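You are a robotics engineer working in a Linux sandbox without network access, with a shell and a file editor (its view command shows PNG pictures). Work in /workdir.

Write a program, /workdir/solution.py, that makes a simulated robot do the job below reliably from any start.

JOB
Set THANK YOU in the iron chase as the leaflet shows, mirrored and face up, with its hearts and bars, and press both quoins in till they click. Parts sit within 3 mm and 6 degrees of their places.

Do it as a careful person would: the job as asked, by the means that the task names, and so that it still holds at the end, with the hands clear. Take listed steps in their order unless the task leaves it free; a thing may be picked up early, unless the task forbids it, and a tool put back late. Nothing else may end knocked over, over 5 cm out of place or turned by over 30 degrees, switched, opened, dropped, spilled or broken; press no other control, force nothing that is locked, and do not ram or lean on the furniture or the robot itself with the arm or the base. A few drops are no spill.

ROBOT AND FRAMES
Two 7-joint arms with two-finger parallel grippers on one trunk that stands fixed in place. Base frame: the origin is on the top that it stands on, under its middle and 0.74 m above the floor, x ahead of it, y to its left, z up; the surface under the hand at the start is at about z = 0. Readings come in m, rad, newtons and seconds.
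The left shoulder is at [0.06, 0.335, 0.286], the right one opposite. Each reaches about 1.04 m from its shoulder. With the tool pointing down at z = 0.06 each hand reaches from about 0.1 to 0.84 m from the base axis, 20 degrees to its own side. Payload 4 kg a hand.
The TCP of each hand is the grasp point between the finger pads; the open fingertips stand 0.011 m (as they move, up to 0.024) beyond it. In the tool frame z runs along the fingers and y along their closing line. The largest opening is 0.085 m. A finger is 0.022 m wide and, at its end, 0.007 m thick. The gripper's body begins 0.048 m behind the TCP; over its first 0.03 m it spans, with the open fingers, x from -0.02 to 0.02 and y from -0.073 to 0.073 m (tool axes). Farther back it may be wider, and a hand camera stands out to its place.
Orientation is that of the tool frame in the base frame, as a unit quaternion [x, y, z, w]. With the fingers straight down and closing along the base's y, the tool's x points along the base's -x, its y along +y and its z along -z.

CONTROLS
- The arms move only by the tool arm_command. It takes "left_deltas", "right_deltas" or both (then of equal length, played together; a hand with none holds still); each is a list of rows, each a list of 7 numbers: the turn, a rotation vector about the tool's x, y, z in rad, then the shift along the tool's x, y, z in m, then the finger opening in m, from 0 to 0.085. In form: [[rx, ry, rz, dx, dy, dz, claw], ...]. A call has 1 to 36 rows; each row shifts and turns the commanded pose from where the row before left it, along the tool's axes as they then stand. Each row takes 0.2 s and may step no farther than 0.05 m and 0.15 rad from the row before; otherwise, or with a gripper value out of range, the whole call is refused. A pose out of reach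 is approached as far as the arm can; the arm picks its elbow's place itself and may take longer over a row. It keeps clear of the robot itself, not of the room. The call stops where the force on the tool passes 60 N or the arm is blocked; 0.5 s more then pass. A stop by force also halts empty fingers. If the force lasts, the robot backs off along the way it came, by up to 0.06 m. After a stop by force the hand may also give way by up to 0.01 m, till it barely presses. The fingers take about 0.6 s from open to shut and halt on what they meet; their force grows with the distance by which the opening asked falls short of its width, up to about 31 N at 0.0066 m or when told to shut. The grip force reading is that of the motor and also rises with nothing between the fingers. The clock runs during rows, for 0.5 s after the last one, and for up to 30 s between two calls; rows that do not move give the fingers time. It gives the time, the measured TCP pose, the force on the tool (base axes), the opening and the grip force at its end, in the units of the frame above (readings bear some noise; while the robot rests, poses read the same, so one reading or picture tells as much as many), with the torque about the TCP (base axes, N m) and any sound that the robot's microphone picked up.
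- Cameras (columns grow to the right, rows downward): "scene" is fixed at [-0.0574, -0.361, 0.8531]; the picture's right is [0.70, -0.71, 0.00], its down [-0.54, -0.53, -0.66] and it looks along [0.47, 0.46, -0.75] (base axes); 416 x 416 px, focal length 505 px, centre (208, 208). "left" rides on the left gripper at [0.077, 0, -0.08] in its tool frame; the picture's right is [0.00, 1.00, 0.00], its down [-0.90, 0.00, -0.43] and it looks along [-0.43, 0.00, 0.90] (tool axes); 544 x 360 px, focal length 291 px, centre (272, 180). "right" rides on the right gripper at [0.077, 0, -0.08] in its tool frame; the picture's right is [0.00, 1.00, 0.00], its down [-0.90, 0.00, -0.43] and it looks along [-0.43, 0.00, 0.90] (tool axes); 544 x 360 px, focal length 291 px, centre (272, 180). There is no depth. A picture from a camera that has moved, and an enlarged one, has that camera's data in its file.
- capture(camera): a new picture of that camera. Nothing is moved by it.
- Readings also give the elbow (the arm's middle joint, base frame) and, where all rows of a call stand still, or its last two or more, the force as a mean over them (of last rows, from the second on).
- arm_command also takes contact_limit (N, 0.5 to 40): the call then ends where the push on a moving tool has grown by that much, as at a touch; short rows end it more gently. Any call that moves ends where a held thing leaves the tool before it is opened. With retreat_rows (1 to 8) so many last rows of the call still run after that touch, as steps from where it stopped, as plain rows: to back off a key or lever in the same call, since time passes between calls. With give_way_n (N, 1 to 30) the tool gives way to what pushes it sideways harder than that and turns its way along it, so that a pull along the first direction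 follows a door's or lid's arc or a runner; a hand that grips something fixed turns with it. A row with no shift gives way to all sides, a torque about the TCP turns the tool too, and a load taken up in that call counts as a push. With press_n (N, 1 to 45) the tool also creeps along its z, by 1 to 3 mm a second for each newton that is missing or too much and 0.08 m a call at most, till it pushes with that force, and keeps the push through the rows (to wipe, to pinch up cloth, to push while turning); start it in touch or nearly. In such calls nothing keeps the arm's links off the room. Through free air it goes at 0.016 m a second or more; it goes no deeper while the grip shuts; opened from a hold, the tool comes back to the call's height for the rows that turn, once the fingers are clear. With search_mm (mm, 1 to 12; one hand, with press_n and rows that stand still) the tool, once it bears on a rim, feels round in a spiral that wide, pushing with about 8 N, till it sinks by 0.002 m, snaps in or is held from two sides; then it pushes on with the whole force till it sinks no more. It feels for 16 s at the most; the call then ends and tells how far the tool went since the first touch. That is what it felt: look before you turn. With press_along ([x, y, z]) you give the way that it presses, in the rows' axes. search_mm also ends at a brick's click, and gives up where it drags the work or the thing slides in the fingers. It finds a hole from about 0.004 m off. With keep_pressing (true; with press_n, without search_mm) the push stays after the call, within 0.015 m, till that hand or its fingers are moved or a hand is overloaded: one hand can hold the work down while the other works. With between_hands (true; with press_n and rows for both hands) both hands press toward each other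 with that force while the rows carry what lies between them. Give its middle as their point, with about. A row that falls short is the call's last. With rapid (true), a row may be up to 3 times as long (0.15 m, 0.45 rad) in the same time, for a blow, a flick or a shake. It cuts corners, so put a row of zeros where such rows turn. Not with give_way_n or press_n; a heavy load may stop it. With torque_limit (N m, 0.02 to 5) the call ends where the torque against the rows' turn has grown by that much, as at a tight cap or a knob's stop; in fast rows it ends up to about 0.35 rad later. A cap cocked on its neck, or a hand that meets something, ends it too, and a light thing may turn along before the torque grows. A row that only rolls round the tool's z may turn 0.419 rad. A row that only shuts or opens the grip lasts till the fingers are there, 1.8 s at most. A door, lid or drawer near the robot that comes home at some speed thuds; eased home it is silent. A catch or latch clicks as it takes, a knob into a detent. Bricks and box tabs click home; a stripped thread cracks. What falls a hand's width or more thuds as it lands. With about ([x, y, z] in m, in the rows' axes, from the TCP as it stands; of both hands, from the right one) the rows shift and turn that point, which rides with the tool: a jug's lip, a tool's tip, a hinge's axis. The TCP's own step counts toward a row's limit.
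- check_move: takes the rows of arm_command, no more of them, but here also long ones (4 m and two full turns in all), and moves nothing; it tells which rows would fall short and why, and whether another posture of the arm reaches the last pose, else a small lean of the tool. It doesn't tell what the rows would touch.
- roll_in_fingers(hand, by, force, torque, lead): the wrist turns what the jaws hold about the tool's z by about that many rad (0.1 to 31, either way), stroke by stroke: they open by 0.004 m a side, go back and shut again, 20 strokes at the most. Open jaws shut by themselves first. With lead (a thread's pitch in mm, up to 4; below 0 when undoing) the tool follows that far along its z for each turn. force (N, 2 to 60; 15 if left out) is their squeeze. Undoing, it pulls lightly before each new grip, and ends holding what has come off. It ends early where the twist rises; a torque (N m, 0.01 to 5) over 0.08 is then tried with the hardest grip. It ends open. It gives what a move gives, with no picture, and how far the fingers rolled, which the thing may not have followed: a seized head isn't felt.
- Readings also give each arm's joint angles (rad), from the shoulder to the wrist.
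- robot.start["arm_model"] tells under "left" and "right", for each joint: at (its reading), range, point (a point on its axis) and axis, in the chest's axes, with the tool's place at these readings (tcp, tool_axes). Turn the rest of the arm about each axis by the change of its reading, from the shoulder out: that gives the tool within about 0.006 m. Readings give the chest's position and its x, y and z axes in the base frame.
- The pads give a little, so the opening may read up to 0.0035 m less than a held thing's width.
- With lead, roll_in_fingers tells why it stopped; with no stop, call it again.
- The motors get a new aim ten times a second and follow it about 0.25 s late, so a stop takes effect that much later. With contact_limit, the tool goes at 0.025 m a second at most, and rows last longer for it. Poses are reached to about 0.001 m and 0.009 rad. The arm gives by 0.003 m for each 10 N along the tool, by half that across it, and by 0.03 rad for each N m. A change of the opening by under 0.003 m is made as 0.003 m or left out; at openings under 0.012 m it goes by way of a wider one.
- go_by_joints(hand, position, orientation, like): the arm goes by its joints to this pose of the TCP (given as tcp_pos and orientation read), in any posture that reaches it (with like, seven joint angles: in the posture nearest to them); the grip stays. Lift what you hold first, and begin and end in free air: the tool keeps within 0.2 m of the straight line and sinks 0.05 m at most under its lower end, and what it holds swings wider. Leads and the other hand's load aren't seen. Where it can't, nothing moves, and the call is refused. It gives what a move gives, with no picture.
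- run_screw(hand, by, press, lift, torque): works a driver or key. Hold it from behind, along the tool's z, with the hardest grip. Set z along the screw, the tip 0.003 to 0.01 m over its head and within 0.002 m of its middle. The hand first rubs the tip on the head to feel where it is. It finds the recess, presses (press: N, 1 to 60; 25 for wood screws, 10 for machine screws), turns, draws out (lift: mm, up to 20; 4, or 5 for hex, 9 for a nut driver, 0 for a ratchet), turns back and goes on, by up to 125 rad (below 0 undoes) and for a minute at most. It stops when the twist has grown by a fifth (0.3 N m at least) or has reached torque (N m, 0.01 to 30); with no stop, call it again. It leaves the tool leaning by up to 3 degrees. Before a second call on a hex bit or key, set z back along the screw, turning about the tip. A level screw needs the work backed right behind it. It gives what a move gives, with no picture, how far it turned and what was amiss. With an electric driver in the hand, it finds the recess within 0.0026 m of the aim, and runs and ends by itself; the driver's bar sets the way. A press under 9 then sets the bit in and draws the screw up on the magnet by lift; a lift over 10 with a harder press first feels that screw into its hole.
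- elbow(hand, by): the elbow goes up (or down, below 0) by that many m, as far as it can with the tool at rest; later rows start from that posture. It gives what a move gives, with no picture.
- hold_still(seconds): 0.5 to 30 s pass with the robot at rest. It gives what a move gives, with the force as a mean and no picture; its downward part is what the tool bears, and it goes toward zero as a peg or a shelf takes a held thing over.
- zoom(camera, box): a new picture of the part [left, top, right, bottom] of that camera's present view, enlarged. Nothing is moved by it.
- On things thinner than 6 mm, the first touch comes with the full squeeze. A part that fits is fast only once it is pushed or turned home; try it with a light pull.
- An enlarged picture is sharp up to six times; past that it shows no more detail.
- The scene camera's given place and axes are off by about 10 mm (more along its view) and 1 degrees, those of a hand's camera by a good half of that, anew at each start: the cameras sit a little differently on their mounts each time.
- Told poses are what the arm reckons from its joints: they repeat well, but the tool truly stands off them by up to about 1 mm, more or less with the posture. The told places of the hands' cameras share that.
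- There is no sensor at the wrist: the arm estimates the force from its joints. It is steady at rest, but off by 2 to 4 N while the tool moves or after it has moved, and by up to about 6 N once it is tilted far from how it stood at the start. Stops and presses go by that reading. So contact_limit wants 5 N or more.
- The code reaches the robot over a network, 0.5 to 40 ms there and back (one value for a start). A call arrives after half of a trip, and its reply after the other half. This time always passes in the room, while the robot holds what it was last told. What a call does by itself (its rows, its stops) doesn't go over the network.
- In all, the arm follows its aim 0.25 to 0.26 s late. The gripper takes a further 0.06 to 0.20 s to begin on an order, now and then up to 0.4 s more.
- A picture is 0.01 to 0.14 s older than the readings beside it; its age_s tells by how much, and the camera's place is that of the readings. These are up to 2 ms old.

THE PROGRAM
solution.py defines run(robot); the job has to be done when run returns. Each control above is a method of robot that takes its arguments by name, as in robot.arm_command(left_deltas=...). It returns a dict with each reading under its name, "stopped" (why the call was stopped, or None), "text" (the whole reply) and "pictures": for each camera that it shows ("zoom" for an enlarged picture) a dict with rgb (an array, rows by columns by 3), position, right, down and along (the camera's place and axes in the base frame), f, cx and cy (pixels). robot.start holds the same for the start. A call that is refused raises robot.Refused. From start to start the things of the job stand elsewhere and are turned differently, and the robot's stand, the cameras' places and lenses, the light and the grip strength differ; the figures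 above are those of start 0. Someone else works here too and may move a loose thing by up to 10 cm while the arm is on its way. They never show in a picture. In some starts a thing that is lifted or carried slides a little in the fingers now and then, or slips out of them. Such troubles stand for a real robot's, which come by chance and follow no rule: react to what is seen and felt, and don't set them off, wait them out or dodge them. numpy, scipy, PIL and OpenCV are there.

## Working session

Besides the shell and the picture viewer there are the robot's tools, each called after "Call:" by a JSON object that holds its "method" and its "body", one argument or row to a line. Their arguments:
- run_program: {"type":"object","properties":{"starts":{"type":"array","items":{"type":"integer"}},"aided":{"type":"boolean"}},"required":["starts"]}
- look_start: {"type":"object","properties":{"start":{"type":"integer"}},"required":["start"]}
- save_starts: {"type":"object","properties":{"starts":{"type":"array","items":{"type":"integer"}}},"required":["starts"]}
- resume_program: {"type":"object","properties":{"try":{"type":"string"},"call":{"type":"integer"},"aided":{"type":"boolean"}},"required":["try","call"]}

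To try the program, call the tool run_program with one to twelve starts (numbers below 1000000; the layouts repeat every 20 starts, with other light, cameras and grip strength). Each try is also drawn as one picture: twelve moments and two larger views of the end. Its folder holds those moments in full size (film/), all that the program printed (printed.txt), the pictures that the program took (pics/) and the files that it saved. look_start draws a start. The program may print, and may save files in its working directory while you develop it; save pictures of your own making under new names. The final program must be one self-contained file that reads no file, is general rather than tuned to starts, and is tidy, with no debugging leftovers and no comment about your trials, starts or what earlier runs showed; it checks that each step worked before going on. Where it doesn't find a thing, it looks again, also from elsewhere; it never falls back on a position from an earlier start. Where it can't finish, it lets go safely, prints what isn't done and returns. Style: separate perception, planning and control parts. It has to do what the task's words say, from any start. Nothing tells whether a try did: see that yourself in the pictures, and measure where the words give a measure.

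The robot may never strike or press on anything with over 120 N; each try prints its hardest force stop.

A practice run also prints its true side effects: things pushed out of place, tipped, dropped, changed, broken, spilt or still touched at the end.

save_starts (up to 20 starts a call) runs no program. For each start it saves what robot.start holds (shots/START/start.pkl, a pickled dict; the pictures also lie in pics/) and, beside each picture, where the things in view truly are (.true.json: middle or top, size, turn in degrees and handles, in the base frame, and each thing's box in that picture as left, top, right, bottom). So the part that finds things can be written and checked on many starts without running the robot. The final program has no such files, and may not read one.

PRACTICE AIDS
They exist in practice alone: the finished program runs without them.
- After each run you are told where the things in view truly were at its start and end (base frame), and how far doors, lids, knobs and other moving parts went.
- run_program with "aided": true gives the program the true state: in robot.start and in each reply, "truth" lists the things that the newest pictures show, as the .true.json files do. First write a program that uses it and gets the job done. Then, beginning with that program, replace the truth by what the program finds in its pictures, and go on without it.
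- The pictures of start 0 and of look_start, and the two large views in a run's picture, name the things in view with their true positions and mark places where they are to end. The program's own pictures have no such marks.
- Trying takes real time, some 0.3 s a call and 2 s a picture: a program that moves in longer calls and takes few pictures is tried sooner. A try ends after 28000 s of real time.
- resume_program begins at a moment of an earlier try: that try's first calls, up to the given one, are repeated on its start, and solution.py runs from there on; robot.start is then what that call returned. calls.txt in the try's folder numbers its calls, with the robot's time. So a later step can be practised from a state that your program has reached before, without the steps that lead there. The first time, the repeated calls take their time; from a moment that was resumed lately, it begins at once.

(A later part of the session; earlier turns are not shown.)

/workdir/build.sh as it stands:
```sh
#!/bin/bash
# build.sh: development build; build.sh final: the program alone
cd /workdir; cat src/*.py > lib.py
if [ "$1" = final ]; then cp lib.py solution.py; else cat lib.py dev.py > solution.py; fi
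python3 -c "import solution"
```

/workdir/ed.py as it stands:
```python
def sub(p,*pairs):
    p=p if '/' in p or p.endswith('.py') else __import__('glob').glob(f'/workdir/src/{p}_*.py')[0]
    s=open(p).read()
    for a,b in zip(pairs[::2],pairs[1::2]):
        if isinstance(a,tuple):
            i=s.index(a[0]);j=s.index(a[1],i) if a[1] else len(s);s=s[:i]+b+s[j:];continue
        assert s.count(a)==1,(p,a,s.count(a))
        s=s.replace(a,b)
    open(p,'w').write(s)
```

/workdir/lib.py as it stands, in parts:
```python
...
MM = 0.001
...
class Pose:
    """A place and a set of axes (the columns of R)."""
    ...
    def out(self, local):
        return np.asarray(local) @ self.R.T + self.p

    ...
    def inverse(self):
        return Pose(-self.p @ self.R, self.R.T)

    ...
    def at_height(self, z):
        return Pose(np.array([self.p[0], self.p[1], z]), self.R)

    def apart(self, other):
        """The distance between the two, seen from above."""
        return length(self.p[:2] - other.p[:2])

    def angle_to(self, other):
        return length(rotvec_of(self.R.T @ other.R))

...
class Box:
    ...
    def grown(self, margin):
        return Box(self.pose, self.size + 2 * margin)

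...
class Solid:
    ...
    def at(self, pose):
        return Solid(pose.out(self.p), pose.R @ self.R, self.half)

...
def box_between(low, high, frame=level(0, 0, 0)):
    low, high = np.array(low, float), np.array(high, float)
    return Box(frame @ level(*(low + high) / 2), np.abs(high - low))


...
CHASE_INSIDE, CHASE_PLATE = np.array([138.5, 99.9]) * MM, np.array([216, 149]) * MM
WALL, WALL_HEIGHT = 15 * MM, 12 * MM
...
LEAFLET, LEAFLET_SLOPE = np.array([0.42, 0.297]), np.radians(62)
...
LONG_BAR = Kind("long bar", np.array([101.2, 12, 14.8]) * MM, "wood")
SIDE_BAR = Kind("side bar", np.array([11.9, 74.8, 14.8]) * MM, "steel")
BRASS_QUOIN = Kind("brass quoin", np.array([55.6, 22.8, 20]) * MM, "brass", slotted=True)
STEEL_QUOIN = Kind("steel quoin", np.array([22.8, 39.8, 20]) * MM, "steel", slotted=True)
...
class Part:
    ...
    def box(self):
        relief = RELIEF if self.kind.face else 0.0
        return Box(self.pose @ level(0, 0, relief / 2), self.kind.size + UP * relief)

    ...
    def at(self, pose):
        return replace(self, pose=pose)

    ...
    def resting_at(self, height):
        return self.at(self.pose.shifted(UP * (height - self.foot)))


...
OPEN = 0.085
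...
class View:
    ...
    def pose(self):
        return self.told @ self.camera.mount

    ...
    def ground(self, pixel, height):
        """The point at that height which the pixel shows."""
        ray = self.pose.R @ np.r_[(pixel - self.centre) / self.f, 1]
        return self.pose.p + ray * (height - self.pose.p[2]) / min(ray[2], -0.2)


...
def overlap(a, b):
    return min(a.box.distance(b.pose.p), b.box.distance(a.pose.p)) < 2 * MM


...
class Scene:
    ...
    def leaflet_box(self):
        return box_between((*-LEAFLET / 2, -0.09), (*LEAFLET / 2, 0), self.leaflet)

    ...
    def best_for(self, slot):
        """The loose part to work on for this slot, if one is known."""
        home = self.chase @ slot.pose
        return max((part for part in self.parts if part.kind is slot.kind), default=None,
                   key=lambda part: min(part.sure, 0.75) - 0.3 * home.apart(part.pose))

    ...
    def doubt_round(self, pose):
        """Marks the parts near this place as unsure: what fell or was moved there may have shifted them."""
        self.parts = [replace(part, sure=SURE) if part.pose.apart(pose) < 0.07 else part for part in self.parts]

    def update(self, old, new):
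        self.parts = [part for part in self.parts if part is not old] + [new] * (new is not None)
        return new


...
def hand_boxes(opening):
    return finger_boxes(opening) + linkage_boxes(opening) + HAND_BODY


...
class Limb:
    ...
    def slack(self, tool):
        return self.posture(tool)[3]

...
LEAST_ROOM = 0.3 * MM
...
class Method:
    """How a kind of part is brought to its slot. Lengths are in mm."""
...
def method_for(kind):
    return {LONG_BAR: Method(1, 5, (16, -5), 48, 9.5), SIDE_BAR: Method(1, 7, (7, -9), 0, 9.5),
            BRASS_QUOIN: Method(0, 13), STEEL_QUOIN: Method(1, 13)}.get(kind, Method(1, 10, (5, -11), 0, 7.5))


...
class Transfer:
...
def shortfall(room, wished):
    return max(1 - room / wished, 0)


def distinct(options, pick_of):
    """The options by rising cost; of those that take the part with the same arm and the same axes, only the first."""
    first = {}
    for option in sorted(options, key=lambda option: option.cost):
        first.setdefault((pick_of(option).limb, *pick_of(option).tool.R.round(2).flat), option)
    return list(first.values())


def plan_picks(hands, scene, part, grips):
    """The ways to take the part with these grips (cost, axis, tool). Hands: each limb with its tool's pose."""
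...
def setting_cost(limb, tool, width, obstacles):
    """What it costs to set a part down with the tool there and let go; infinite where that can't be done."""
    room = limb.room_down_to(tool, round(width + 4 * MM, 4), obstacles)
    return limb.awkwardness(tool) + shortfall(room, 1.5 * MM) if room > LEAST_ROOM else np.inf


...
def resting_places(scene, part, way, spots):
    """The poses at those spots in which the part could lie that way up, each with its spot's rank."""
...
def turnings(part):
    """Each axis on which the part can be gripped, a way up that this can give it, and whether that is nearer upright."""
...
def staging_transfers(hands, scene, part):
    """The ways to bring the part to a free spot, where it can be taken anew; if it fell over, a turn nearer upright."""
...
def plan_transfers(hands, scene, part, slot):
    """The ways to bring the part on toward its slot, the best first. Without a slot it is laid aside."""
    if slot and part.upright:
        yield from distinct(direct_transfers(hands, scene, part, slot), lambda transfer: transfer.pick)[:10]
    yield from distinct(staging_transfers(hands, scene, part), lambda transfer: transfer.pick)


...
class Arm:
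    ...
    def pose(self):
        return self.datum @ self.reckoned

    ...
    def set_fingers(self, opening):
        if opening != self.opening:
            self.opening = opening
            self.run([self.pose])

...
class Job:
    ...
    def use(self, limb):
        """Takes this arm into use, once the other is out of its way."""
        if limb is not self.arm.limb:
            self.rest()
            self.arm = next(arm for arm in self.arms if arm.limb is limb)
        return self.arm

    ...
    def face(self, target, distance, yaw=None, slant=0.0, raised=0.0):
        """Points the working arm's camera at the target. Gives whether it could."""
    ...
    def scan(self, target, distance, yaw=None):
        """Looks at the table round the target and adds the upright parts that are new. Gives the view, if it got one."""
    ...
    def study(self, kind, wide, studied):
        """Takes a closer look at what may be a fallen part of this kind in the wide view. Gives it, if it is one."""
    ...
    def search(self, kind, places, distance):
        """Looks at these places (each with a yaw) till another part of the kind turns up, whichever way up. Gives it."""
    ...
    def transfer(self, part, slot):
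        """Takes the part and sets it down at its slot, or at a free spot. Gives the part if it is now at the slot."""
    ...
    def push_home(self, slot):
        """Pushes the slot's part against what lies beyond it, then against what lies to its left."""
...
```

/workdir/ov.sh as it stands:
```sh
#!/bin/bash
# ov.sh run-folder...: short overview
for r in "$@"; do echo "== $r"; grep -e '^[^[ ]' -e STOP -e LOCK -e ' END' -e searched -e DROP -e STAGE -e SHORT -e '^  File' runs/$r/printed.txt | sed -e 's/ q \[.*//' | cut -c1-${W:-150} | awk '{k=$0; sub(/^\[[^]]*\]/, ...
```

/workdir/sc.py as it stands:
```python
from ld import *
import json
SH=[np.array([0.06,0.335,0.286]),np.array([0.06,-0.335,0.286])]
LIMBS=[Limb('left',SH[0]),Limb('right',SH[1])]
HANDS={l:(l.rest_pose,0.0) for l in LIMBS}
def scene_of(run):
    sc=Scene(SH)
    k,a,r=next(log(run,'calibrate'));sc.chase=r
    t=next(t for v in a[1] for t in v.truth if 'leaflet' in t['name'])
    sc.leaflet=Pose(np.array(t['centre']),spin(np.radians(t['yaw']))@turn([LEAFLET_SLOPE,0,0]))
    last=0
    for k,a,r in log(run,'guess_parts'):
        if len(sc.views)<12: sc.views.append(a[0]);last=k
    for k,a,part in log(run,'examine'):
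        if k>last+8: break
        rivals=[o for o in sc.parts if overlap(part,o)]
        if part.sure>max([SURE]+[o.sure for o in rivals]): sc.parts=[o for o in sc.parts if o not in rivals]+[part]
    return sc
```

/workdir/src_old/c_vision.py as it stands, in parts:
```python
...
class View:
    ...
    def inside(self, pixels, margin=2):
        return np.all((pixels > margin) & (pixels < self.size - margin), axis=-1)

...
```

```bash
cd /workdir; export OMP_NUM_THREADS=1 OPENBLAS_NUM_THREADS=1; cat > /tmp/p.py <<'EOF'
from ed import sub
sub('e',
('def lean_when(','def staging_transfers('),'''def lean_when(way, part, tool):
    """How far the tool leans when the part that it holds is that way up."""
    return np.arccos(np.clip(-way[2] @ part.pose.R.T @ tool.R[:, 2], -1, 1))


def grips_for(part, across, way, rolling):
    """The grips with which the part can be set down that way up, and the hand stay clear of the ground."""
    rest = part.at(Pose(np.zeros(3), way)).resting_at(0.0).pose @ part.pose.inverse()
    hand = np.vstack([box.corners for box in hand_boxes(round(part.box.size[across], 3))])
    return [(cost + 2 * rolling * lean_when(way, part, tool) ** 4, across, tool)
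            for cost, _, tool in (rolling_grips if rolling else plain_grips)(part, across)
            if (rest @ tool).out(hand)[:, 2].min() > LEAST_ROOM]


def next_roll_cost(hands, scene, part):
    """What it costs to take a part that lies so for a turn nearer upright; infinite where that can't be done."""
    grips = [grip for across, way, rolling in turnings(part) if rolling
             for grip in sorted(grips_for(part, across, way, rolling), key=lambda grip: grip[0])[:6]]
    return min((pick.cost for pick in plan_picks(hands, scene, part, grips)), default=np.inf) if grips else 0.0


''',
('''        grips = list((rolling_grips if rolling else plain_grips)(part, across))
''','''def plan_transfers('''),'''        picks = distinct(plan_picks(hands, scene, part, grips_for(part, across, way, rolling)), lambda pick: pick)[:8]
        for rank, goal in resting_places(scene, part, way, spots if picks else []):
            in_vain = goal.pose.apart(part.pose) < 0.02 and goal.pose.angle_to(part.pose) < 0.05
            extra = next_roll_cost(hands, scene, goal) + 0.1 * (rank + goal.pose.angle_to(scene.chase))
            for pick in picks if extra < np.inf else []:
                tool = goal.pose @ part.pose.inverse() @ pick.tool
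                cost = pick.cost + extra + setting_cost(pick.limb, tool, pick.width, obstacles)
                if cost < np.inf:
                    cost += 10 * (not rolling) + 5 * in_vain + 3 * shortfall(pick.limb.slack(tool), 0.3)
                    yield Transfer(pick, goal.pose, cost)


''',
('''            boxes += [box_between((0.25, -2, 0), (2, 2, LEAFLET[1]''','''                      box_between((*-CHASE_PLATE / 2'''),
'''            boxes += [box_between((ahead, -2, 0), (2, 2, height)) for ahead, height in UNKNOWN_ROOM]
        else:
            inner, outer = CHASE_INSIDE / 2, CHASE_INSIDE / 2 + WALL
            boxes += [self.leaflet_box.grown(8 * MM), *(box_between(*box, self.chase.at_height(0)) for box in ROOM),
''',
'''"""All that the hand must keep off. Till the leaflet is found, that is everything ahead below its height."""''','''"""All that the hand must keep off."""''',
'''SLACK = 0.06                    # rad that a chosen pose leaves to every joint
''','''SLACK = 0.06                    # rad that a chosen pose leaves to every joint
UNKNOWN_ROOM = [(-2, 0.12), (0.25, 0.272), (0.58, 1)]       # till the leaflet is found: from this x on, up to this z
''',
'''    push_tips: float = 0        # the fingertips' height when they push it home; a quoin isn't pushed
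''','''    push_tips: float = 0        # the fingertips' height when they push it home
    pushes: tuple = ()          # the axes along which they do so. A bar would catch if it slid along a row of blocks
''',
('    return {LONG_BAR: Method(','\n\n@dataclass(frozen=True, eq=False)\nclass Pick'),
'''    return {LONG_BAR: Method(1, 5, (16, -5), 48, 9.5, (0, 1)), SIDE_BAR: Method(1, 7, (7, -9), 0, 9.5, (1, 0)),
            BRASS_QUOIN: Method(0, 13), STEEL_QUOIN: Method(1, 13)}.get(kind, Method(1, 10, (5, -11), 0, 7.5, (1, 0)))
''')
sub('b','''LEAFLET, LEAFLET_SLOPE = np.array([0.42, 0.297]), np.radians(62)
''','''LEAFLET, LEAFLET_SLOPE = np.array([0.42, 0.297]), np.radians(62)
ROOM = [((-2, 0.34, 0), (2, 1, 1)),                        # round the bolted-down chase: the wall behind it,
        ((-2, -0.14, 0), (-0.55, 0.11, 0.04)), ((-2, -0.14, 0), (-0.65, 1, 0.28)),      # the workplace to its left
        ((0.585, -2, 0), (2, 2, 0.1)), ((0.72, -2, 0), (2, 2, 0.3))]                    # and the table to its right
''')
sub('g',
('SURVEY = [(0.14','\n\nclass Job'),'''SURVEY = [(0.1, -0.21), (0.12, 0.03), (0.32, 0.2), (0.3, -0.02), (0.45, 0.08), (0.4, -0.17)]    # to the side, ahead
SECOND_SURVEY = [(0.02, -0.13), (0.02, 0.09), (0.24, 0.09), (0.27, 0.25), (0.42, 0.24), (0.5, 0.09), (0.5, -0.08),
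                 (0.45, -0.25), (0.34, -0.1), (0.2, -0.13), (0.26, -0.28), (0.08, -0.28)]
''',
'''        self.beat = cycle([(np.array([x, side * y, 0]), None) for side in (1, -1) for x, y in SECOND_SURVEY])
''','''        self.beat = ((side * x, y, lap) for lap in count() for side in (-1, 1) for x, y in SECOND_SURVEY)
''',
'''                self.scan(np.array([x, y * arm.limb.outward, 0]), 0.33)
''','''                self.scan(self.scene.chase.out([-arm.limb.outward * x, y, 0]), 0.33)
''',
'''            if any(overlap(guess, part) for part in [p for p in scene.parts if p.sure > 0.8] + [*scene.filled.values()]):
''','''            settled = [part for part in scene.parts if part.sure > 0.8 or not part.upright] + [*scene.filled.values()]
            if any(overlap(guess, part) for part in settled):
''',
('    def search(self','    def look_before_taking'),'''    def search(self, kind, places, distance):
        """Looks at places (target, yaw, whether for a fallen part too) till another of the kind turns up. Gives it."""
        scene, known, studied = self.scene, self.scene.parts, []
        for target, yaw, fallen in places:
            if target[1] * self.arm.limb.outward < -0.12:
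                self.use(next(arm.limb for arm in self.arms if arm is not self.arm))
            self.arm.set_fingers(OPEN)
            wide = self.scan(target, distance, yaw)
            found = next((part for part in scene.parts
                          if part.kind is kind and not any(overlap(part, other) for other in known)), None)
            if fallen and wide and (not found or found.sure < 0.8):
                scene.update(found, None)
                found = scene.update(None, self.study(kind, wide, studied) or found)
            if found:
                return found
        return None

    def seek(self, part):
        """Looks for a part round where it was last known to be."""
        here, outward = part.pose.at_height(0).p, self.arm.limb.outward
        offsets = ((0, 0, np.pi / 2), (0, 0.05, np.pi), (-0.04, 0, 0))
        self.scene.doubt_round(part.pose)
        return self.search(part.kind, [(here + [x, y * outward, 0], yaw * outward, True) for x, y, yaw in offsets], 0.24)

    def patrol(self, kind):
        """Goes on with its round of the table in search of a part; from the second lap on, also of one that fell."""
        places = ((self.scene.chase.out([x, y, 0]), np.sign(-x) * np.pi / 2 + 0.8 * lap, lap > 0)
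                  for x, y, lap in islice(self.beat, len(SECOND_SURVEY)))
        return self.search(kind, places, 0.28)

''',
'''        part = (inside[0] if inside else
                scene.best_for(slot) or self.search(slot.kind, islice(self.beat, len(SECOND_SURVEY)), 0.28))
''','''        part = inside[0] if inside else scene.best_for(slot) or self.patrol(slot.kind)
''',
'''            self.transfer(inside[-1], None)''','''            self.transfer(inside[0], None)''',
'''        """Pushes the slot's part against what lies beyond it, then against what lies to its left."""
        arm, scene = self.arm, self.scene
        for axis in (1, 0):''','''        """Pushes the slot's part against what lies beyond it and against what lies to its left."""
        arm, scene = self.arm, self.scene
        for axis in method_for(slot.kind).pushes:''',
'''                if not slot.kind.slotted:
                    self.push_home(slot)
''','''                self.push_home(slot)
''',
'''    def scan(self, target, distance, yaw=None):''','''    def scan(self, target, distance, yaw):''',
'''        if not self.face(target, distance, self.arm.limb.outward * np.pi / 2 if yaw is None else yaw):''','''        if not self.face(target, distance, yaw):''',
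'''y, 0]), 0.33)''','''y, 0]), 0.33, arm.limb.outward * np.pi / 2)''')
sub('a','from itertools import cycle, islice, product','from itertools import count, islice, product')
sub('e','''    count = int(max(runs[-1] / stride''','''    rows = int(max(runs[-1] / stride''','np.arange(1, count + 1) / count]','np.arange(1, rows + 1) / rows]')
EOF
python3 /tmp/p.py; ./build.sh; python3 s27.py 028_start11 | grep -v '^  ' | cut -c1-100;  (timeout 400 python3 s25.py 1 32 > v/a1.txt 2>&1 & timeout 400 python3 s25.py 2 32 > v/a2.txt 2>&1; wait); cat v/a1.txt v/a2.txt | wc -l; cat v/a1.txt v/a2.txt | grep -v -e " 0 \['final'\]" | awk '{print}' | sed -e 's/@[-0-9.,]*//g' | grep -o "[0-9] \['.*\]" | sort | uniq -c; grep NOWAY v/a?.txt;  grep -e "'1@[^']*', '1@" v/a?.txt; awk '{print $NF}' v/a?.txt | sort -n | tail -3
```

```text
373 long bar [ 256.43 -162.95    6.  ] [0. 1. 0.] 1.734723475976807e-18 8 [('brass quoin', [219.0, -
391 long bar [ 255.58 -163.71    5.97] [-0.    1.    0.01] -0.00030148796309991885 8 [('brass quoin'
408 long bar [ 255.47 -163.9     5.87] [ 0.   -1.    0.04] -0.0005914357276490577 8 [('brass quoin',
64
      2 0 ['0', 'final']
     24 1 ['0', 'final']
     12 1 ['1', '0', 'final']
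     12 2 ['1', '0', 'final']
      3 2 ['2', '1', '0', 'final']
35s
38s
47s
```

```bash
cd /workdir; export OMP_NUM_THREADS=1 OPENBLAS_NUM_THREADS=1; cat > /tmp/p.py <<'EOF'
from ed import sub
sub('e',
('def grips_for(','def staging_transfers('),'''def grips_for(part, across, way, rolling):
    """The grips with which the part can be set down that way up, and the hand stay clear of the ground."""
    rest = part.at(Pose(np.zeros(3), way)).resting_at(0.0).pose @ part.pose.inverse()
    hand = np.vstack([box.corners for box in hand_boxes(round(part.box.size[across], 3))])
    return [(cost + 2 * rolling * lean_when(way, part, tool) ** 4, across, tool)
            for cost, _, tool in (rolling_grips if rolling else plain_grips)(part, across)
            if (rest @ tool).out(hand)[:, 2].min() > LEAST_ROOM]


def next_roll_cost(hands, scene, part):
    """What it costs to take a part that lies so for a turn nearer upright; infinite where that can't be done."""
    grips = [grip for across, way, rolling in turnings(part) if rolling for grip in grips_for(part, across, way, rolling)
             if max(lean_when(up, part, grip[2]) for up in (way, part.pose.R)) < 0.9]
    return min((pick.cost for pick in plan_picks(hands, scene, part, grips)), default=np.inf) if grips else 0.0


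''')
EOF
python3 /tmp/p.py; ./build.sh; time python3 s27.py 028_start11 | grep -v '^  ' | cut -c1-100;  (timeout 400 python3 s25.py 1 32 > v/a1.txt 2>&1 & timeout 400 python3 s25.py 2 32 > v/a2.txt 2>&1; wait); cat v/a1.txt v/a2.txt | wc -l; cat v/a1.txt v/a2.txt | grep -v -e " 0 \['final'\]" | awk '{print}' | sed -e 's/@[-0-9.,]*//g' | grep -o "[0-9] \['.*\]" | sort | uniq -c; grep NOWAY v/a?.txt;  grep -e "'1@[^']*', '1@" v/a?.txt; awk '{print $NF}' v/a?.txt | sort -n | tail -3
```

```text
373 long bar [ 256.43 -162.95    6.  ] [0. 1. 0.] 1.734723475976807e-18 8 [('brass quoin', [219.0, -
left 16.1 True True
left 16.5 True True
left 16.7 True True
right 16.7 True True
left 16.8 True True
left 16.9 True True
391 long bar [ 255.58 -163.71    5.97] [-0.    1.    0.01] -0.00030148796309991885 8 [('brass quoin'
right 15.5 True True
left 16.4 True True
left 16.6 True True
left 16.7 True True
left 16.7 True True
left 16.9 True True
408 long bar [ 255.47 -163.9     5.87] [ 0.   -1.    0.04] -0.0005914357276490577 8 [('brass quoin',
right 15.5 True True
left 16.3 True True
right 16.3 True True
left 16.5 True True
left 16.6 True True
left 16.9 True True
64
      2 0 ['0', 'final']
     24 1 ['0', 'final']
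     10 1 ['1', '0', 'final']
      1 1 ['1', '1', '0', 'final']
      1 1 ['1', '1', '1', '1', '1', '1']
     13 2 ['1', '0', 'final']
      2 2 ['2', '1', '0', 'final']
v/a1.txt:6 start11 12 side bar [276. 166.] 1 ['1@0.39,-0.39', '1@0.36,-0.33', '1@0.36,-0.39', '1@0.36,-0.33', '1@0.36,-0.39', '1@0.36,-0.33'] 13s
v/a2.txt:4 start9 12 side bar [251. 112.] 1 ['1@0.30,-0.30', '1@0.18,-0.30', '0@0.21,-0.30', 'final'] 8s
34s
42s
44s
real	0m11.928s
user	0m11.785s
sys	0m0.131s
```

```bash
cd /workdir; ./build.sh
```

```text
(no output)
```

Call:
{"method": "run_program", "body": {
  "starts": [13,14,15,16,17,18,19,7],
  "aided": true
}}

```text
start 13: the program ran to its end; ended at 901 s after 647 calls; force stops 0; side effects: none; picture: runs/029_start13/film.png
truly, at the start (base frame, m): letter k block middle [0.286, 0.27, 0.012], turned -128.0 degrees; letter n block middle [0.123, -0.116, 0.012], turned 17.0 degrees; letter a block middle [0.514, -0.166, 0.012], turned -12.0 degrees; letter h block middle [0.201, 0.159, 0.012], turned 94.0 degrees; letter t block middle [0.667, 0.127, 0.012], turned 177.0 degrees; heart block middle [0.188, 0.0, 0.012], turned 159.0 degrees; letter u block middle [0.581, 0.256, 0.012], turned -90.0 degrees; letter o block middle [0.419, 0.044, 0.017], turned 57.0 degrees; letter y block middle [0.235, -0.199, 0.012], turned 95.0 degrees; heart block middle [0.514, 0.286, 0.012], turned -58.0 degrees; long bar middle [0.41, -0.61, 0.008], turned -168.0 degrees; long bar middle [0.45, -0.493, 0.013], turned -20.0 degrees; side bar middle [0.142, -0.218, 0.008], turned -89.0 degrees; short steel quoin middle [0.257, -0.584, 0.01], turned 6.0 degrees; long brass quoin middle [0.385, -0.372, 0.015], turned 34.0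 degrees; cross screw middle [0.448, 0.391, 0.014], turned -90.0 degrees
truly, at the end (base frame, m): letter k block middle [0.435, -0.12, 0.02], turned -90.0 degrees; letter n block middle [0.435, -0.141, 0.02], turned 90.0 degrees; letter a block middle [0.435, -0.162, 0.02], turned -90.0 degrees; letter h block middle [0.435, -0.183, 0.02], turned -90.0 degrees; letter t block middle [0.435, -0.203, 0.02], turned -90.0 degrees; heart block middle [0.398, -0.12, 0.02], turned -90.0 degrees; letter u block middle [0.398, -0.139, 0.02], turned -90.0 degrees; letter o block middle [0.398, -0.16, 0.02], turned 90.0 degrees; letter y block middle [0.398, -0.182, 0.02], turned -90.0 degrees; heart block middle [0.398, -0.202, 0.02], turned -90.0 degrees; long bar middle [0.379, -0.161, 0.016], turned -90.0 degrees; long bar middle [0.416, -0.161, 0.016], turned 90.0 degrees; side bar middle [0.411, -0.218, 0.016], turned 0.0 degrees; short steel quoin middle [0.41, -0.237, 0.018], turned 90.0 degrees; long brass quoin middle [0.36, -0.162, 0.018], turned -90.0 degrees; handle block middle [0.448, 0.524, 0.036], turned -90.0 degrees
                                                                                                                                                                                                                                                                                                                                                                                                                                                                                                                                                                                                                                                                                                                                                                                                                                                                                                                                                                                                                                                                                                                                                                                                                                                                                                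                                                                                                                                                                                                                                                                                                                                                                                                                                                                                                                                                                                                                                                                                                                                                                                                                                                                                                                                                                                                                                                                                                                                                                                                                                                                                                  .

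start 14: the program ran to its end; ended at 817 s after 538 calls; force stops 14, the hardest at 74 N; side effects: none; picture: runs/029_start14/film.png
truly, at the start (base frame, m): letter k block middle [0.567, 0.168, 0.012], turned 134.0 degrees; letter n block middle [0.475, 0.24, 0.017], turned -55.0 degrees; letter a block middle [0.174, 0.094, 0.012], turned -86.0 degrees; letter h block middle [0.48, 0.284, 0.017], turned -67.0 degrees; letter t block middle [0.221, 0.204, 0.012], turned -140.0 degrees; heart block middle [0.461, 0.355, 0.012], turned 63.0 degrees; letter u block middle [0.291, -0.058, 0.012], turned -37.0 degrees; letter o block middle [0.594, 0.234, 0.012], turned 175.0 degrees; letter y block middle [0.46, 0.126, 0.017], turned -102.0 degrees; heart block middle [0.504, 0.028, 0.012], turned -69.0 degrees; long bar middle [0.136, -0.229, 0.008], turned -104.0 degrees; long bar middle [0.488, -0.42, 0.013], turned 117.0 degrees; side bar middle [0.235, -0.099, 0.008], turned 117.0 degrees; short steel quoin middle [0.272, -0.002, 0.01], turned -2.0 degrees; long brass quoin middle [0.356, -0.365, 0.015], turned 94.0 degrees; type forme leaflet middle [0.639, -0.08, 0.133], turned -90.0 degrees
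truly, at the end (base frame, m): letter k block middle [0.567, 0.168, 0.012], turned 134.0 degrees; letter n block middle [0.475, 0.24, 0.017], turned -55.0 degrees; letter a block middle [0.174, 0.094, 0.012], turned -86.0 degrees; letter h block middle [0.48, 0.284, 0.017], turned -67.0 degrees; letter t block middle [0.221, 0.204, 0.012], turned -140.0 degrees; heart block middle [0.461, 0.355, 0.012], turned 63.0 degrees; letter u block middle [0.291, -0.058, 0.012], turned -37.0 degrees; letter o block middle [0.594, 0.234, 0.012], turned 175.0 degrees; letter y block middle [0.46, 0.126, 0.017], turned -102.0 degrees; heart block middle [0.504, 0.028, 0.012], turned -69.0 degrees; long bar middle [0.136, -0.229, 0.008], turned -104.0 degrees; long bar middle [0.488, -0.42, 0.013], turned 117.0 degrees; side bar middle [0.235, -0.099, 0.008], turned 117.0 degrees; short steel quoin middle [0.272, -0.002, 0.01], turned -2.0 degrees; long brass quoin middle [0.356, -0.365, 0.015], turned 94.0 degrees; bar tray middle [0.407, -0.359, 0.005], turned -89.0 degrees
                                                                                                                                                                                                                                                                                                                                                                                                                                                                                                                                                                                                                                                                                                                                                                                                                                                                                                                                                                                                                                                                                                                                                                                                                                                                                                                                                                     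                                                                                                                                                                                                                                                                                                                                                                                                                                                                                                                                                                                                                                                                                                                                                                                                                                                                                                                                                                                                                                                                                                                                                                                                                             .

start 15: the program ran to its end; ended at 784 s after 600 calls; force stops 0; side effects: none; picture: runs/029_start15/film.png
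truly, at the start (base frame, m): letter k block middle [0.33, 0.393, 0.012], turned 84.0 degrees; letter n block middle [0.282, 0.007, 0.012], turned -48.0 degrees; letter a block middle [0.495, -0.02, 0.012], turned 166.0 degrees; letter h block middle [0.402, 0.133, 0.017], turned 34.0 degrees; letter t block middle [0.238, -0.063, 0.012], turned 107.0 degrees; heart block middle [0.502, 0.046, 0.012], turned -169.0 degrees; letter u block middle [0.281, -0.135, 0.012], turned -32.0 degrees; letter o block middle [0.375, 0.276, 0.017], turned -90.0 degrees; letter y block middle [0.281, 0.101, 0.017], turned 101.0 degrees; heart block middle [0.431, 0.043, 0.012], turned 34.0 degrees; long bar middle [0.216, -0.175, 0.008], turned -80.0 degrees; long bar middle [0.43, -0.27, 0.013], turned -156.0 degrees; side bar middle [0.351, -0.402, 0.013], turned 134.0 degrees; short steel quoin middle [0.293, -0.195, 0.01], turned 144.0 degrees; letter e block middle [0.447, 0.203, 0.017], turned -89.0 degrees; letter r block middle [0.381, 0.233, 0.017], turned -97.0 degrees
truly, at the end (base frame, m): letter k block middle [0.435, -0.02, 0.02], turned -90.0 degrees; letter n block middle [0.435, -0.041, 0.02], turned -90.0 degrees; letter a block middle [0.435, -0.062, 0.02], turned -90.0 degrees; letter h block middle [0.435, -0.083, 0.02], turned -90.0 degrees; letter t block middle [0.435, -0.103, 0.02], turned -90.0 degrees; heart block middle [0.398, -0.102, 0.02], turned -90.0 degrees; letter u block middle [0.398, -0.039, 0.02], turned -90.0 degrees; letter o block middle [0.398, -0.06, 0.02], turned -90.0 degrees; letter y block middle [0.398, -0.082, 0.02], turned -90.0 degrees; heart block middle [0.398, -0.02, 0.02], turned -90.0 degrees; long bar middle [0.379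, -0.061, 0.016], turned -90.0 degrees; long bar middle [0.416, -0.061, 0.016], turned -90.0 degrees; side bar middle [0.41, -0.118, 0.016], turned -180.0 degrees; short steel quoin middle [0.41, -0.137, 0.018], turned -90.0 degrees; long brass quoin middle [0.36, -0.062, 0.018], turned 90.0 degrees; axle nut middle [0.388, 0.491, 0.012], turned -90.0 degrees
                                                                                                                                                                                                                                                                                                                                                                                                                                                                                                                                                                                                                                                                                                                                                                                                                                                                                                                                                                                                                                                                                                                                                                                                                                                                                                                                                                                                                                                                                                                                                                                                                                                                                                                                                                                                                                                                                                                                                                                                                                                                                                                      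                                                                                                                                                                                                                                                                                                                                                                                                                                                                            .

start 16: the program ran to its end; ended at 799 s after 597 calls; force stops 0; side effects: none; picture: runs/029_start16/film.png
truly, at the start (base frame, m): letter k block middle [0.269, 0.371, 0.012], turned -178.0 degrees; letter n block middle [0.371, 0.289, 0.017], turned 25.0 degrees; letter a block middle [0.567, 0.194, 0.012], turned 82.0 degrees; letter h block middle [0.25, -0.044, 0.012], turned 62.0 degrees; letter t block middle [0.213, 0.199, 0.012], turned -106.0 degrees; heart block middle [0.543, 0.273, 0.012], turned -13.0 degrees; letter u block middle [0.481, 0.143, 0.017], turned -73.0 degrees; letter o block middle [0.457, 0.278, 0.017], turned 53.0 degrees; letter y block middle [0.261, 0.022, 0.012], turned 142.0 degrees; heart block middle [0.583, 0.249, 0.012], turned -17.0 degrees; long bar middle [0.333, -0.397, 0.013], turned -80.0 degrees; long bar middle [0.258, -0.168, 0.008], turned 131.0 degrees; side bar middle [0.471, -0.291, 0.013], turned -116.0 degrees; short steel quoin middle [0.421, -0.399, 0.015], turned 79.0 degrees; long brass quoin middle [0.464, -0.505, 0.01], turned -178.0 degrees; type forme leaflet middle [0.639, -0.08, 0.133], turned -90.0 degrees
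truly, at the end (base frame, m): letter k block middle [0.435, -0.02, 0.02], turned -90.0 degrees; letter n block middle [0.435, -0.041, 0.02], turned -90.0 degrees; letter a block middle [0.435, -0.062, 0.02], turned -90.0 degrees; letter h block middle [0.435, -0.083, 0.02], turned -90.0 degrees; letter t block middle [0.435, -0.103, 0.02], turned -90.0 degrees; heart block middle [0.398, -0.102, 0.02], turned -90.0 degrees; letter u block middle [0.398, -0.039, 0.02], turned -90.0 degrees; letter o block middle [0.398, -0.06, 0.02], turned 90.0 degrees; letter y block middle [0.398, -0.082, 0.02], turned -90.0 degrees; heart block middle [0.398, -0.02, 0.02], turned -90.0 degrees; long bar middle [0.379, -0.061, 0.016], turned -90.0 degrees; long bar middle [0.416, -0.061, 0.016], turned 90.0 degrees; side bar middle [0.41, -0.118, 0.016], turned 0.0 degrees; short steel quoin middle [0.41, -0.137, 0.018], turned 90.0 degrees; long brass quoin middle [0.36, -0.062, 0.018], turned -90.0 degrees; axle nut middle [0.388, 0.491, 0.012], turned -90.0 degrees
                                                                                                                                                                                                                                                                                                                                                                                                                                                                                                                                                                                                                                                                                                                                                                                                                                                                                                                                                                                                                                                                                                                                                                                                                                                                                                                                                                             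                                                                                                                                                                                                                                                                                                                                                                                                                                                                                                                                                                                                                                                                                                                                                                                                                                                                                                                                                                                                                                                                                                                                                                                                                     .

start 17: the program ran to its end; ended at 844 s after 613 calls; force stops 0; side effects: none; picture: runs/029_start17/film.png
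truly, at the start (base frame, m): letter n block middle [0.503, -0.121, 0.012], turned -114.0 degrees; letter h block middle [0.455, 0.251, 0.017], turned -164.0 degrees; letter t block middle [0.637, 0.229, 0.012], turned -18.0 degrees; heart block middle [0.272, -0.08, 0.012], turned 100.0 degrees; letter u block middle [0.176, -0.07, 0.012], turned 100.0 degrees; letter o block middle [0.513, -0.001, 0.012], turned 157.0 degrees; letter y block middle [0.117, 0.218, 0.012], turned 107.0 degrees; heart block middle [0.466, 0.364, 0.012], turned -125.0 degrees; long bar middle [0.554, -0.38, 0.008], turned -98.0 degrees; long bar middle [0.332, -0.374, 0.013], turned -73.0 degrees; side bar middle [0.41, -0.426, 0.013], turned -4.0 degrees; short steel quoin middle [0.374, -0.233, 0.01], turned 118.0 degrees; long brass quoin middle [0.2, -0.137, 0.01], turned -151.0 degrees; type forme leaflet middle [0.646, -0.079, 0.133], turned -91.0 degrees; cross screw middle [0.448, 0.491, 0.014], turned -90.0 degrees; letter e block middle [0.456, 0.19, 0.017], turned -86.0 degrees
truly, at the end (base frame, m): letter k block middle [0.435, -0.021, 0.02], turned -90.0 degrees; letter n block middle [0.435, -0.041, 0.02], turned -90.0 degrees; letter a block middle [0.435, -0.062, 0.02], turned -90.0 degrees; letter h block middle [0.435, -0.084, 0.02], turned -90.0 degrees; letter t block middle [0.435, -0.103, 0.02], turned -90.0 degrees; heart block middle [0.398, -0.02, 0.02], turned -90.0 degrees; letter u block middle [0.398, -0.039, 0.02], turned -90.0 degrees; letter o block middle [0.398, -0.061, 0.02], turned 90.0 degrees; letter y block middle [0.398, -0.083, 0.02], turned -90.0 degrees; heart block middle [0.398, -0.103, 0.02], turned -90.0 degrees; long bar middle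 [0.379, -0.061, 0.016], turned -90.0 degrees; long bar middle [0.416, -0.061, 0.016], turned 90.0 degrees; side bar middle [0.41, -0.118, 0.016], turned 0.0 degrees; short steel quoin middle [0.41, -0.137, 0.018], turned 90.0 degrees; long brass quoin middle [0.36, -0.062, 0.018], turned 90.0 degrees; axle nut middle [0.388, 0.491, 0.012], turned -90.0 degrees
                                                                                                                                                                                                                                                                                                                                                                                                                                                                                                                                                                                                                                                                                                                                                                                                                                                                                                                                                                                                                                                                                                                                                                                                                                                                                                                                                                                                                                                                                                                                                                                                                                                                                                                                                                                                                                                                                                                                                                                                                                                                                                                    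                                                                                                                                                                                                                                                                                                                                                                                                                                                                              .

start 18: the program ran to its end; ended at 799 s after 611 calls; force stops 0; side effects: none; picture: runs/029_start18/film.png
truly, at the start (base frame, m): letter k block middle [0.524, 0.218, 0.012], turned -93.0 degrees; letter n block middle [0.238, 0.061, 0.012], turned 41.0 degrees; letter a block middle [0.31, 0.209, 0.017], turned 41.0 degrees; letter h block middle [0.284, 0.017, 0.012], turned -97.0 degrees; letter t block middle [0.182, 0.21, 0.012], turned -109.0 degrees; heart block middle [0.251, -0.1, 0.012], turned 61.0 degrees; letter u block middle [0.605, 0.21, 0.012], turned 28.0 degrees; letter o block middle [0.508, -0.073, 0.012], turned -80.0 degrees; letter y block middle [0.214, -0.044, 0.012], turned 112.0 degrees; heart block middle [0.164, 0.104, 0.012], turned 61.0 degrees; long bar middle [0.332, -0.529, 0.008], turned -25.0 degrees; long bar middle [0.456, -0.273, 0.013], turned -122.0 degrees; side bar middle [0.202, -0.205, 0.008], turned -164.0 degrees; short steel quoin middle [0.465, -0.369, 0.015], turned -49.0 degrees; long brass quoin middle [0.359, -0.343, 0.015], turned -129.0 degrees; letter r block middle [0.388, 0.217, 0.017], turned -94.0 degrees
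truly, at the end (base frame, m): letter k block middle [0.435, -0.021, 0.02], turned -90.0 degrees; letter n block middle [0.435, -0.041, 0.02], turned 90.0 degrees; letter a block middle [0.435, -0.062, 0.02], turned -90.0 degrees; letter h block middle [0.435, -0.084, 0.02], turned -90.0 degrees; letter t block middle [0.435, -0.103, 0.02], turned -90.0 degrees; heart block middle [0.398, -0.02, 0.02], turned -90.0 degrees; letter u block middle [0.398, -0.039, 0.02], turned -90.0 degrees; letter o block middle [0.398, -0.061, 0.02], turned -90.0 degrees; letter y block middle [0.398, -0.083, 0.02], turned -90.0 degrees; heart block middle [0.398, -0.103, 0.02], turned -90.0 degrees; long bar middle [0.379, -0.061, 0.016], turned -90.0 degrees; long bar middle [0.416, -0.061, 0.016], turned -90.0 degrees; side bar middle [0.41, -0.118, 0.016], turned -180.0 degrees; short steel quoin middle [0.41, -0.137, 0.018], turned -90.0 degrees; long brass quoin middle [0.36, -0.062, 0.018], turned -90.0 degrees; bar tray middle [0.402, -0.327, 0.005], turned -95.0 degrees
                                                                                                                                                                                                                                                                                                                                                                                                                                                                                                                                                                                                                                                                                                                                                                                                                                                                                                                                                                                                                                                                                                                                                                                                                                                                                                                                                                     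                                                                                                                                                                                                                                                                                                                                                                                                                                                                                                                                                                                                                                                                                                                                                                                                                                                                                                                                                                                                                                                                                                                                                                                                                             .

start 19: the program ran to its end; ended at 796 s after 592 calls; force stops 0; side effects: none; picture: runs/029_start19/film.png
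truly, at the start (base frame, m): letter k block middle [0.299, 0.271, 0.017], turned -108.0 degrees; letter n block middle [0.201, 0.019, 0.012], turned 171.0 degrees; letter a block middle [0.535, 0.36, 0.012], turned 156.0 degrees; letter h block middle [0.214, -0.117, 0.012], turned 163.0 degrees; letter t block middle [0.23, -0.047, 0.012], turned -165.0 degrees; heart block middle [0.45, -0.136, 0.012], turned -56.0 degrees; letter u block middle [0.45, -0.086, 0.012], turned -154.0 degrees; letter o block middle [0.123, 0.08, 0.012], turned 30.0 degrees; letter y block middle [0.145, 0.024, 0.012], turned 53.0 degrees; heart block middle [0.545, 0.407, 0.012], turned -19.0 degrees; long bar middle [0.452, -0.499, 0.008], turned 159.0 degrees; long bar middle [0.304, -0.304, 0.013], turned 162.0 degrees; side bar middle [0.209, -0.486, 0.008], turned 175.0 degrees; short steel quoin middle [0.424, -0.38, 0.015], turned 79.0 degrees; long brass quoin middle [0.266, -0.224, 0.015], turned 83.0 degrees; type forme leaflet middle [0.585, -0.042, 0.133], turned -91.0 degrees
truly, at the end (base frame, m): letter k block middle [0.385, 0.03, 0.02], turned -90.0 degrees; letter n block middle [0.385, 0.009, 0.02], turned 90.0 degrees; letter a block middle [0.385, -0.012, 0.02], turned -90.0 degrees; letter h block middle [0.385, -0.033, 0.02], turned -90.0 degrees; letter t block middle [0.385, -0.053, 0.02], turned -90.0 degrees; heart block middle [0.348, 0.03, 0.02], turned -90.0 degrees; letter u block middle [0.348, 0.011, 0.02], turned -90.0 degrees; letter o block middle [0.348, -0.01, 0.02], turned -90.0 degrees; letter y block middle [0.348, -0.032, 0.02], turned -90.0 degrees; heart block middle [0.348, -0.052, 0.02], turned -90.0 degrees; long bar middle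 [0.329, -0.011, 0.016], turned -90.0 degrees; long bar middle [0.366, -0.011, 0.016], turned -90.0 degrees; side bar middle [0.36, -0.068, 0.016], turned 0.0 degrees; short steel quoin middle [0.36, -0.087, 0.018], turned 90.0 degrees; long brass quoin middle [0.31, -0.012, 0.018], turned 89.0 degrees; cross screw middle [0.398, 0.541, 0.014], turned -90.0 degrees
                                                                                                                                                                                                                                                                                                                                                                                                                                                                                                                                                                                                                                                                                                                                                                                                                                                                                                                                                                                                                                                                                                                                                                                                                                                                                                                                                                                                                                                                                                                                                                                                                                                                                                                                                                                                                                                                                                                                                                                                                                                                                                                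                                                                                                                                                                                                                                                                                                                                                                                                                                                                                  .

start 7: the program ran to its end; ended at 975 s after 704 calls; force stops 0; side effects: none; picture: runs/029_start7/film.png
truly, at the start (base frame, m): letter k block middle [0.15, 0.269, 0.012], turned -90.0 degrees; letter n block middle [0.44, 0.283, 0.017], turned 178.0 degrees; letter h block middle [0.252, -0.004, 0.012], turned -37.0 degrees; letter t block middle [0.362, 0.384, 0.012], turned -179.0 degrees; heart block middle [0.403, 0.404, 0.012], turned -3.0 degrees; letter u block middle [0.306, -0.011, 0.012], turned 98.0 degrees; letter o block middle [0.185, -0.006, 0.012], turned -30.0 degrees; letter y block middle [0.588, 0.37, 0.012], turned 162.0 degrees; heart block middle [0.588, 0.203, 0.012], turned 3.0 degrees; long bar middle [0.502, -0.158, 0.008], turned 73.0 degrees; long bar middle [0.13, -0.231, 0.008], turned -128.0 degrees; side bar middle [0.293, -0.116, 0.008], turned -104.0 degrees; short steel quoin middle [0.52, -0.519, 0.01], turned -50.0 degrees; long brass quoin middle [0.221, -0.242, 0.01], turned -156.0 degrees; letter e block middle [0.456, 0.19, 0.017], turned -86.0 degrees; type forme leaflet middle [0.649, -0.106, 0.133], turned -89.0 degrees
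truly, at the end (base frame, m): letter k block middle [0.435, -0.02, 0.02], turned -90.0 degrees; letter n block middle [0.435, -0.041, 0.02], turned 90.0 degrees; letter a block middle [0.435, -0.062, 0.02], turned -90.0 degrees; letter h block middle [0.435, -0.083, 0.02], turned -90.0 degrees; letter t block middle [0.435, -0.103, 0.02], turned -90.0 degrees; heart block middle [0.398, -0.103, 0.02], turned -90.0 degrees; letter u block middle [0.398, -0.039, 0.02], turned -90.0 degrees; letter o block middle [0.398, -0.061, 0.02], turned 90.0 degrees; letter y block middle [0.398, -0.083, 0.02], turned -90.0 degrees; heart block middle [0.398, -0.02, 0.02], turned -90.0 degrees; long bar middle [0.416, -0.061, 0.016], turned 90.0 degrees; long bar middle [0.379, -0.061, 0.016], turned 90.0 degrees; side bar middle [0.41, -0.118, 0.016], turned 0.0 degrees; short steel quoin middle [0.41, -0.137, 0.018], turned 90.0 degrees; long brass quoin middle [0.36, -0.062, 0.018], turned 90.0 degrees; axle nut middle [0.388, 0.491, 0.012], turned -90.0 degrees
                                                                                                                                                                                                                                                                                                                                                                                                                                                                                                                                                                                                                                                                                                                                                                                                                                                                                                                                                                                                                                                                                                                                                                                                                                                                                                                                                                               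                                                                                                                                                                                                                                                                                                                                                                                                                                                                                                                                                                                                                                                                                                                                                                                                                                                                                                                                                                                                                                                                                                                                                                                                                   .
```

```bash
cd /workdir; ./ov.sh $(ls runs | grep ^029)
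```

```text
== 029_start13
fill N: the grip missed
[160 194s] searched N N 0.91 [ 167. -157.   13.]
[446 607s] STOP stopped in row 5 (left hand): the held thing left the tool; the commanded pose is now the 
fill Y: stopped in row 5 (left hand): the held thing left the tool; the commanded pose is now the measured one
[452 618s] searched Y Y 0.98 [ 235. -192.   13.]
[639 892s] LOCK brass quoin True
[643 898s] LOCK steel quoin True
The forme is set and both quoins have clicked.
[647 902s] END cpu 91
== 029_start14
[117 117s]   plan left STAGE [360.  120.    7.4] c11.3 lean 0
fill K: it is not where it was
[141 157s] searched side bar side bar 0.69 [334.   0.  65.]
[142 157s]   plan left STAGE [ 240.  -210.     7.4] c1.9 lean 50
fill K: it is not where it was
[166 202s] searched side bar side bar 0.71 [333.  14.  42.]
[167 202s]   plan left STAGE [ 240.  -210.     7.4] c1.7 lean 50
fill K: it is not where it was
[190 245s] searched side bar side bar 0.65 [420.  15.  40.]
[191 245s]   plan left STAGE [ 240.  -210.     7.4] c2.3 lean 44
fill K: it is not where it was
[212 282s] searched side bar side bar 0.66 [366.  13.  46.]
[213 282s]   plan left STAGE [ 240.  -210.     7.4] c11.0 lean 4
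fill K: the grip missed
[243 332s] searched side bar side bar 0.63 [348.  16.  64.]
[245 343s]   plan right STAGE [ 450.  -300.     7.4] c4.4 lean 50
fill K: it is not where it was
[306 436s] searched side bar side bar 0.63 [340.  -2.  46.]
[308 456s]   plan left STAGE [360.  120.    7.4] c3.0 lean 50
fill K: it is not where it was
[331 491s] searched side bar side bar 0.67 [338.  12.  61.]
[332 491s]   plan left STAGE [ 240.  -210.     7.4] c1.3 lean 50
fill K: it is not where it was
[355 537s] searched side bar side bar 0.71 [335.  13.  42.]
[357 553s]   plan right STAGE [ 450.  -300.     7.4] c4.4 lean 40
fill K: it is not where it was
[404 623s] searched side bar side bar 0.90 [340. -32.  14.]
[405 623s]   plan right STAGE [ 450. -300.    6.] c12.9 lean 0
[411 640s]   plan right STAGE [ 450. -300.    6.] c12.7 lean 0
[416 649s] STOP stopped in row 4 (right hand): the force on the tool passed its limit at 69 N (the reading
fill K: stopped in row 4 (right hand): the force on the tool passed its limit at 69 N (the readings are from after the stop); the commanded pose is no
[423 656s]   plan right STAGE [ 450. -300.    6.] c13.0 lean 0
[434 671s] STOP stopped in row 4 (right hand): the force on the tool passed its limit at 72 N (the reading
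fill K: stopped in row 4 (right hand): the force on the tool passed its limit at 72 N (the readings are from after the stop); the commanded pose is no
[441 678s]   plan right STAGE [ 450. -300.    6.] c13.2 lean 0
[452 693s] STOP stopped in row 4 (right hand): the force on the tool passed its limit at 73 N (the reading
fill K: stopped in row 4 (right hand): the force on the tool passed its limit at 73 N (the readings are from after the stop); the commanded pose is no
[460 707s]   plan left STAGE [ 240. -210.    6.] c13.8 lean 0
[466 713s]   plan left STAGE [ 240. -210.    6.] c13.2 lean 0
[471 722s]   plan left STAGE [ 240. -210.    6.] c13.0 lean 0
[476 731s] STOP stopped in row 4 (left hand): the force on the tool passed its limit at 74 N (the readings
[477 732s] STOP stopped in row 4 (left hand): the force on the tool passed its limit at 72 N (the readings
fill K: stopped in row 4 (left hand): the force on the tool passed its limit at 72 N (the readings are from after the stop); the commanded pose is now
[483 738s]   plan left STAGE [ 240. -210.    6.] c13.3 lean 0
[494 753s] STOP stopped in row 4 (left hand): the force on the tool passed its limit at 69 N (the readings
[495 754s] STOP stopped in row 4 (left hand): the force on the tool passed its limit at 70 N (the readings
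fill K: stopped in row 4 (left hand): the force on the tool passed its limit at 70 N (the readings are from after the stop); the commanded pose is now
[501 760s]   plan left STAGE [ 240. -210.    6.] c13.4 lean 0
[512 776s] STOP stopped in row 4 (left hand): the force on the tool passed its limit at 66 N (the readings
fill K: stopped in row 4 (left hand): the force on the tool passed its limit at 66 N (the readings are from after the stop); the commanded pose is now
[520 792s]   plan right STAGE [ 450. -300.    6.] c13.8 lean 0
[526 797s]   plan right STAGE [180.  -0.   6.] c13.7 lean 0
[531 807s] STOP stopped in row 4 (right hand): the force on the tool passed its limit at 68 N (the reading
[532 808s] STOP stopped in row 4 (right hand): the force on the tool passed its limit at 67 N (the reading
fill K: stopped in row 4 (right hand): the force on the tool passed its limit at 67 N (the readings are from after the stop); the commanded pose is no
Not done: the K is not in the chase; the N is not in the chase; the A is not in the chase; the H is not in the chase; the T is not in the chase; the l
[538 817s] END cpu 236
== 029_start15
[592 774s] LOCK brass quoin True
[596 780s] LOCK steel quoin True
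The forme is set and both quoins have clicked.
[600 784s] END cpu 88
== 029_start16
[589 789s] LOCK brass quoin True
[593 795s] LOCK steel quoin True
The forme is set and both quoins have clicked.
[597 799s] END cpu 87
== 029_start17
[572 781s] STOP stopped in row 5 (left hand): the held thing left the tool; the commanded pose is now the 
fill steel quoin: stopped in row 5 (left hand): the held thing left the tool; the commanded pose is now the measured one
[578 793s] searched steel quoin steel quoin 0.94 [ 375. -236.   12.]
[604 829s] LOCK brass quoin True
[608 835s] LOCK steel quoin True
The forme is set and both quoins have clicked.
[613 844s] END cpu 87
== 029_start18
[603 788s] LOCK brass quoin True
[607 795s] LOCK steel quoin True
The forme is set and both quoins have clicked.
[611 799s] END cpu 88
== 029_start19
[584 786s] LOCK brass quoin True
[588 792s] LOCK steel quoin True
The forme is set and both quoins have clicked.
[592 796s] END cpu 83
== 029_start7
[440 590s] STOP stopped in row 7 (left hand): the held thing left the tool; the commanded pose is now the 
fill Y: stopped in row 7 (left hand): the held thing left the tool; the commanded pose is now the measured one
[459 611s] searched Y Y 1.02 [546. 285.  14.]
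[460 611s]   plan left STAGE [360.  120.   10.6] c1.9 lean 40
[466 636s]   plan left STAGE [360.  120.   10.6] c1.8 lean 40
[525 725s] STOP stopped in row 13 (left hand): the held thing left the tool; the commanded pose is now the
fill heart: stopped in row 13 (left hand): the held thing left the tool; the commanded pose is now the measured one
[530 729s] searched heart heart 0.93 [397. 147.  13.]
[665 928s] STOP stopped in row 14 (right hand): the held thing left the tool; the commanded pose is now th
fill steel quoin: stopped in row 14 (right hand): the held thing left the tool; the commanded pose is now the measured one
[670 931s] searched steel quoin steel quoin 0.97 [ 463. -300.   12.]
[696 964s] LOCK brass quoin True
[700 970s] LOCK steel quoin True
The forme is set and both quoins have clicked.
[704 975s] END cpu 124
```

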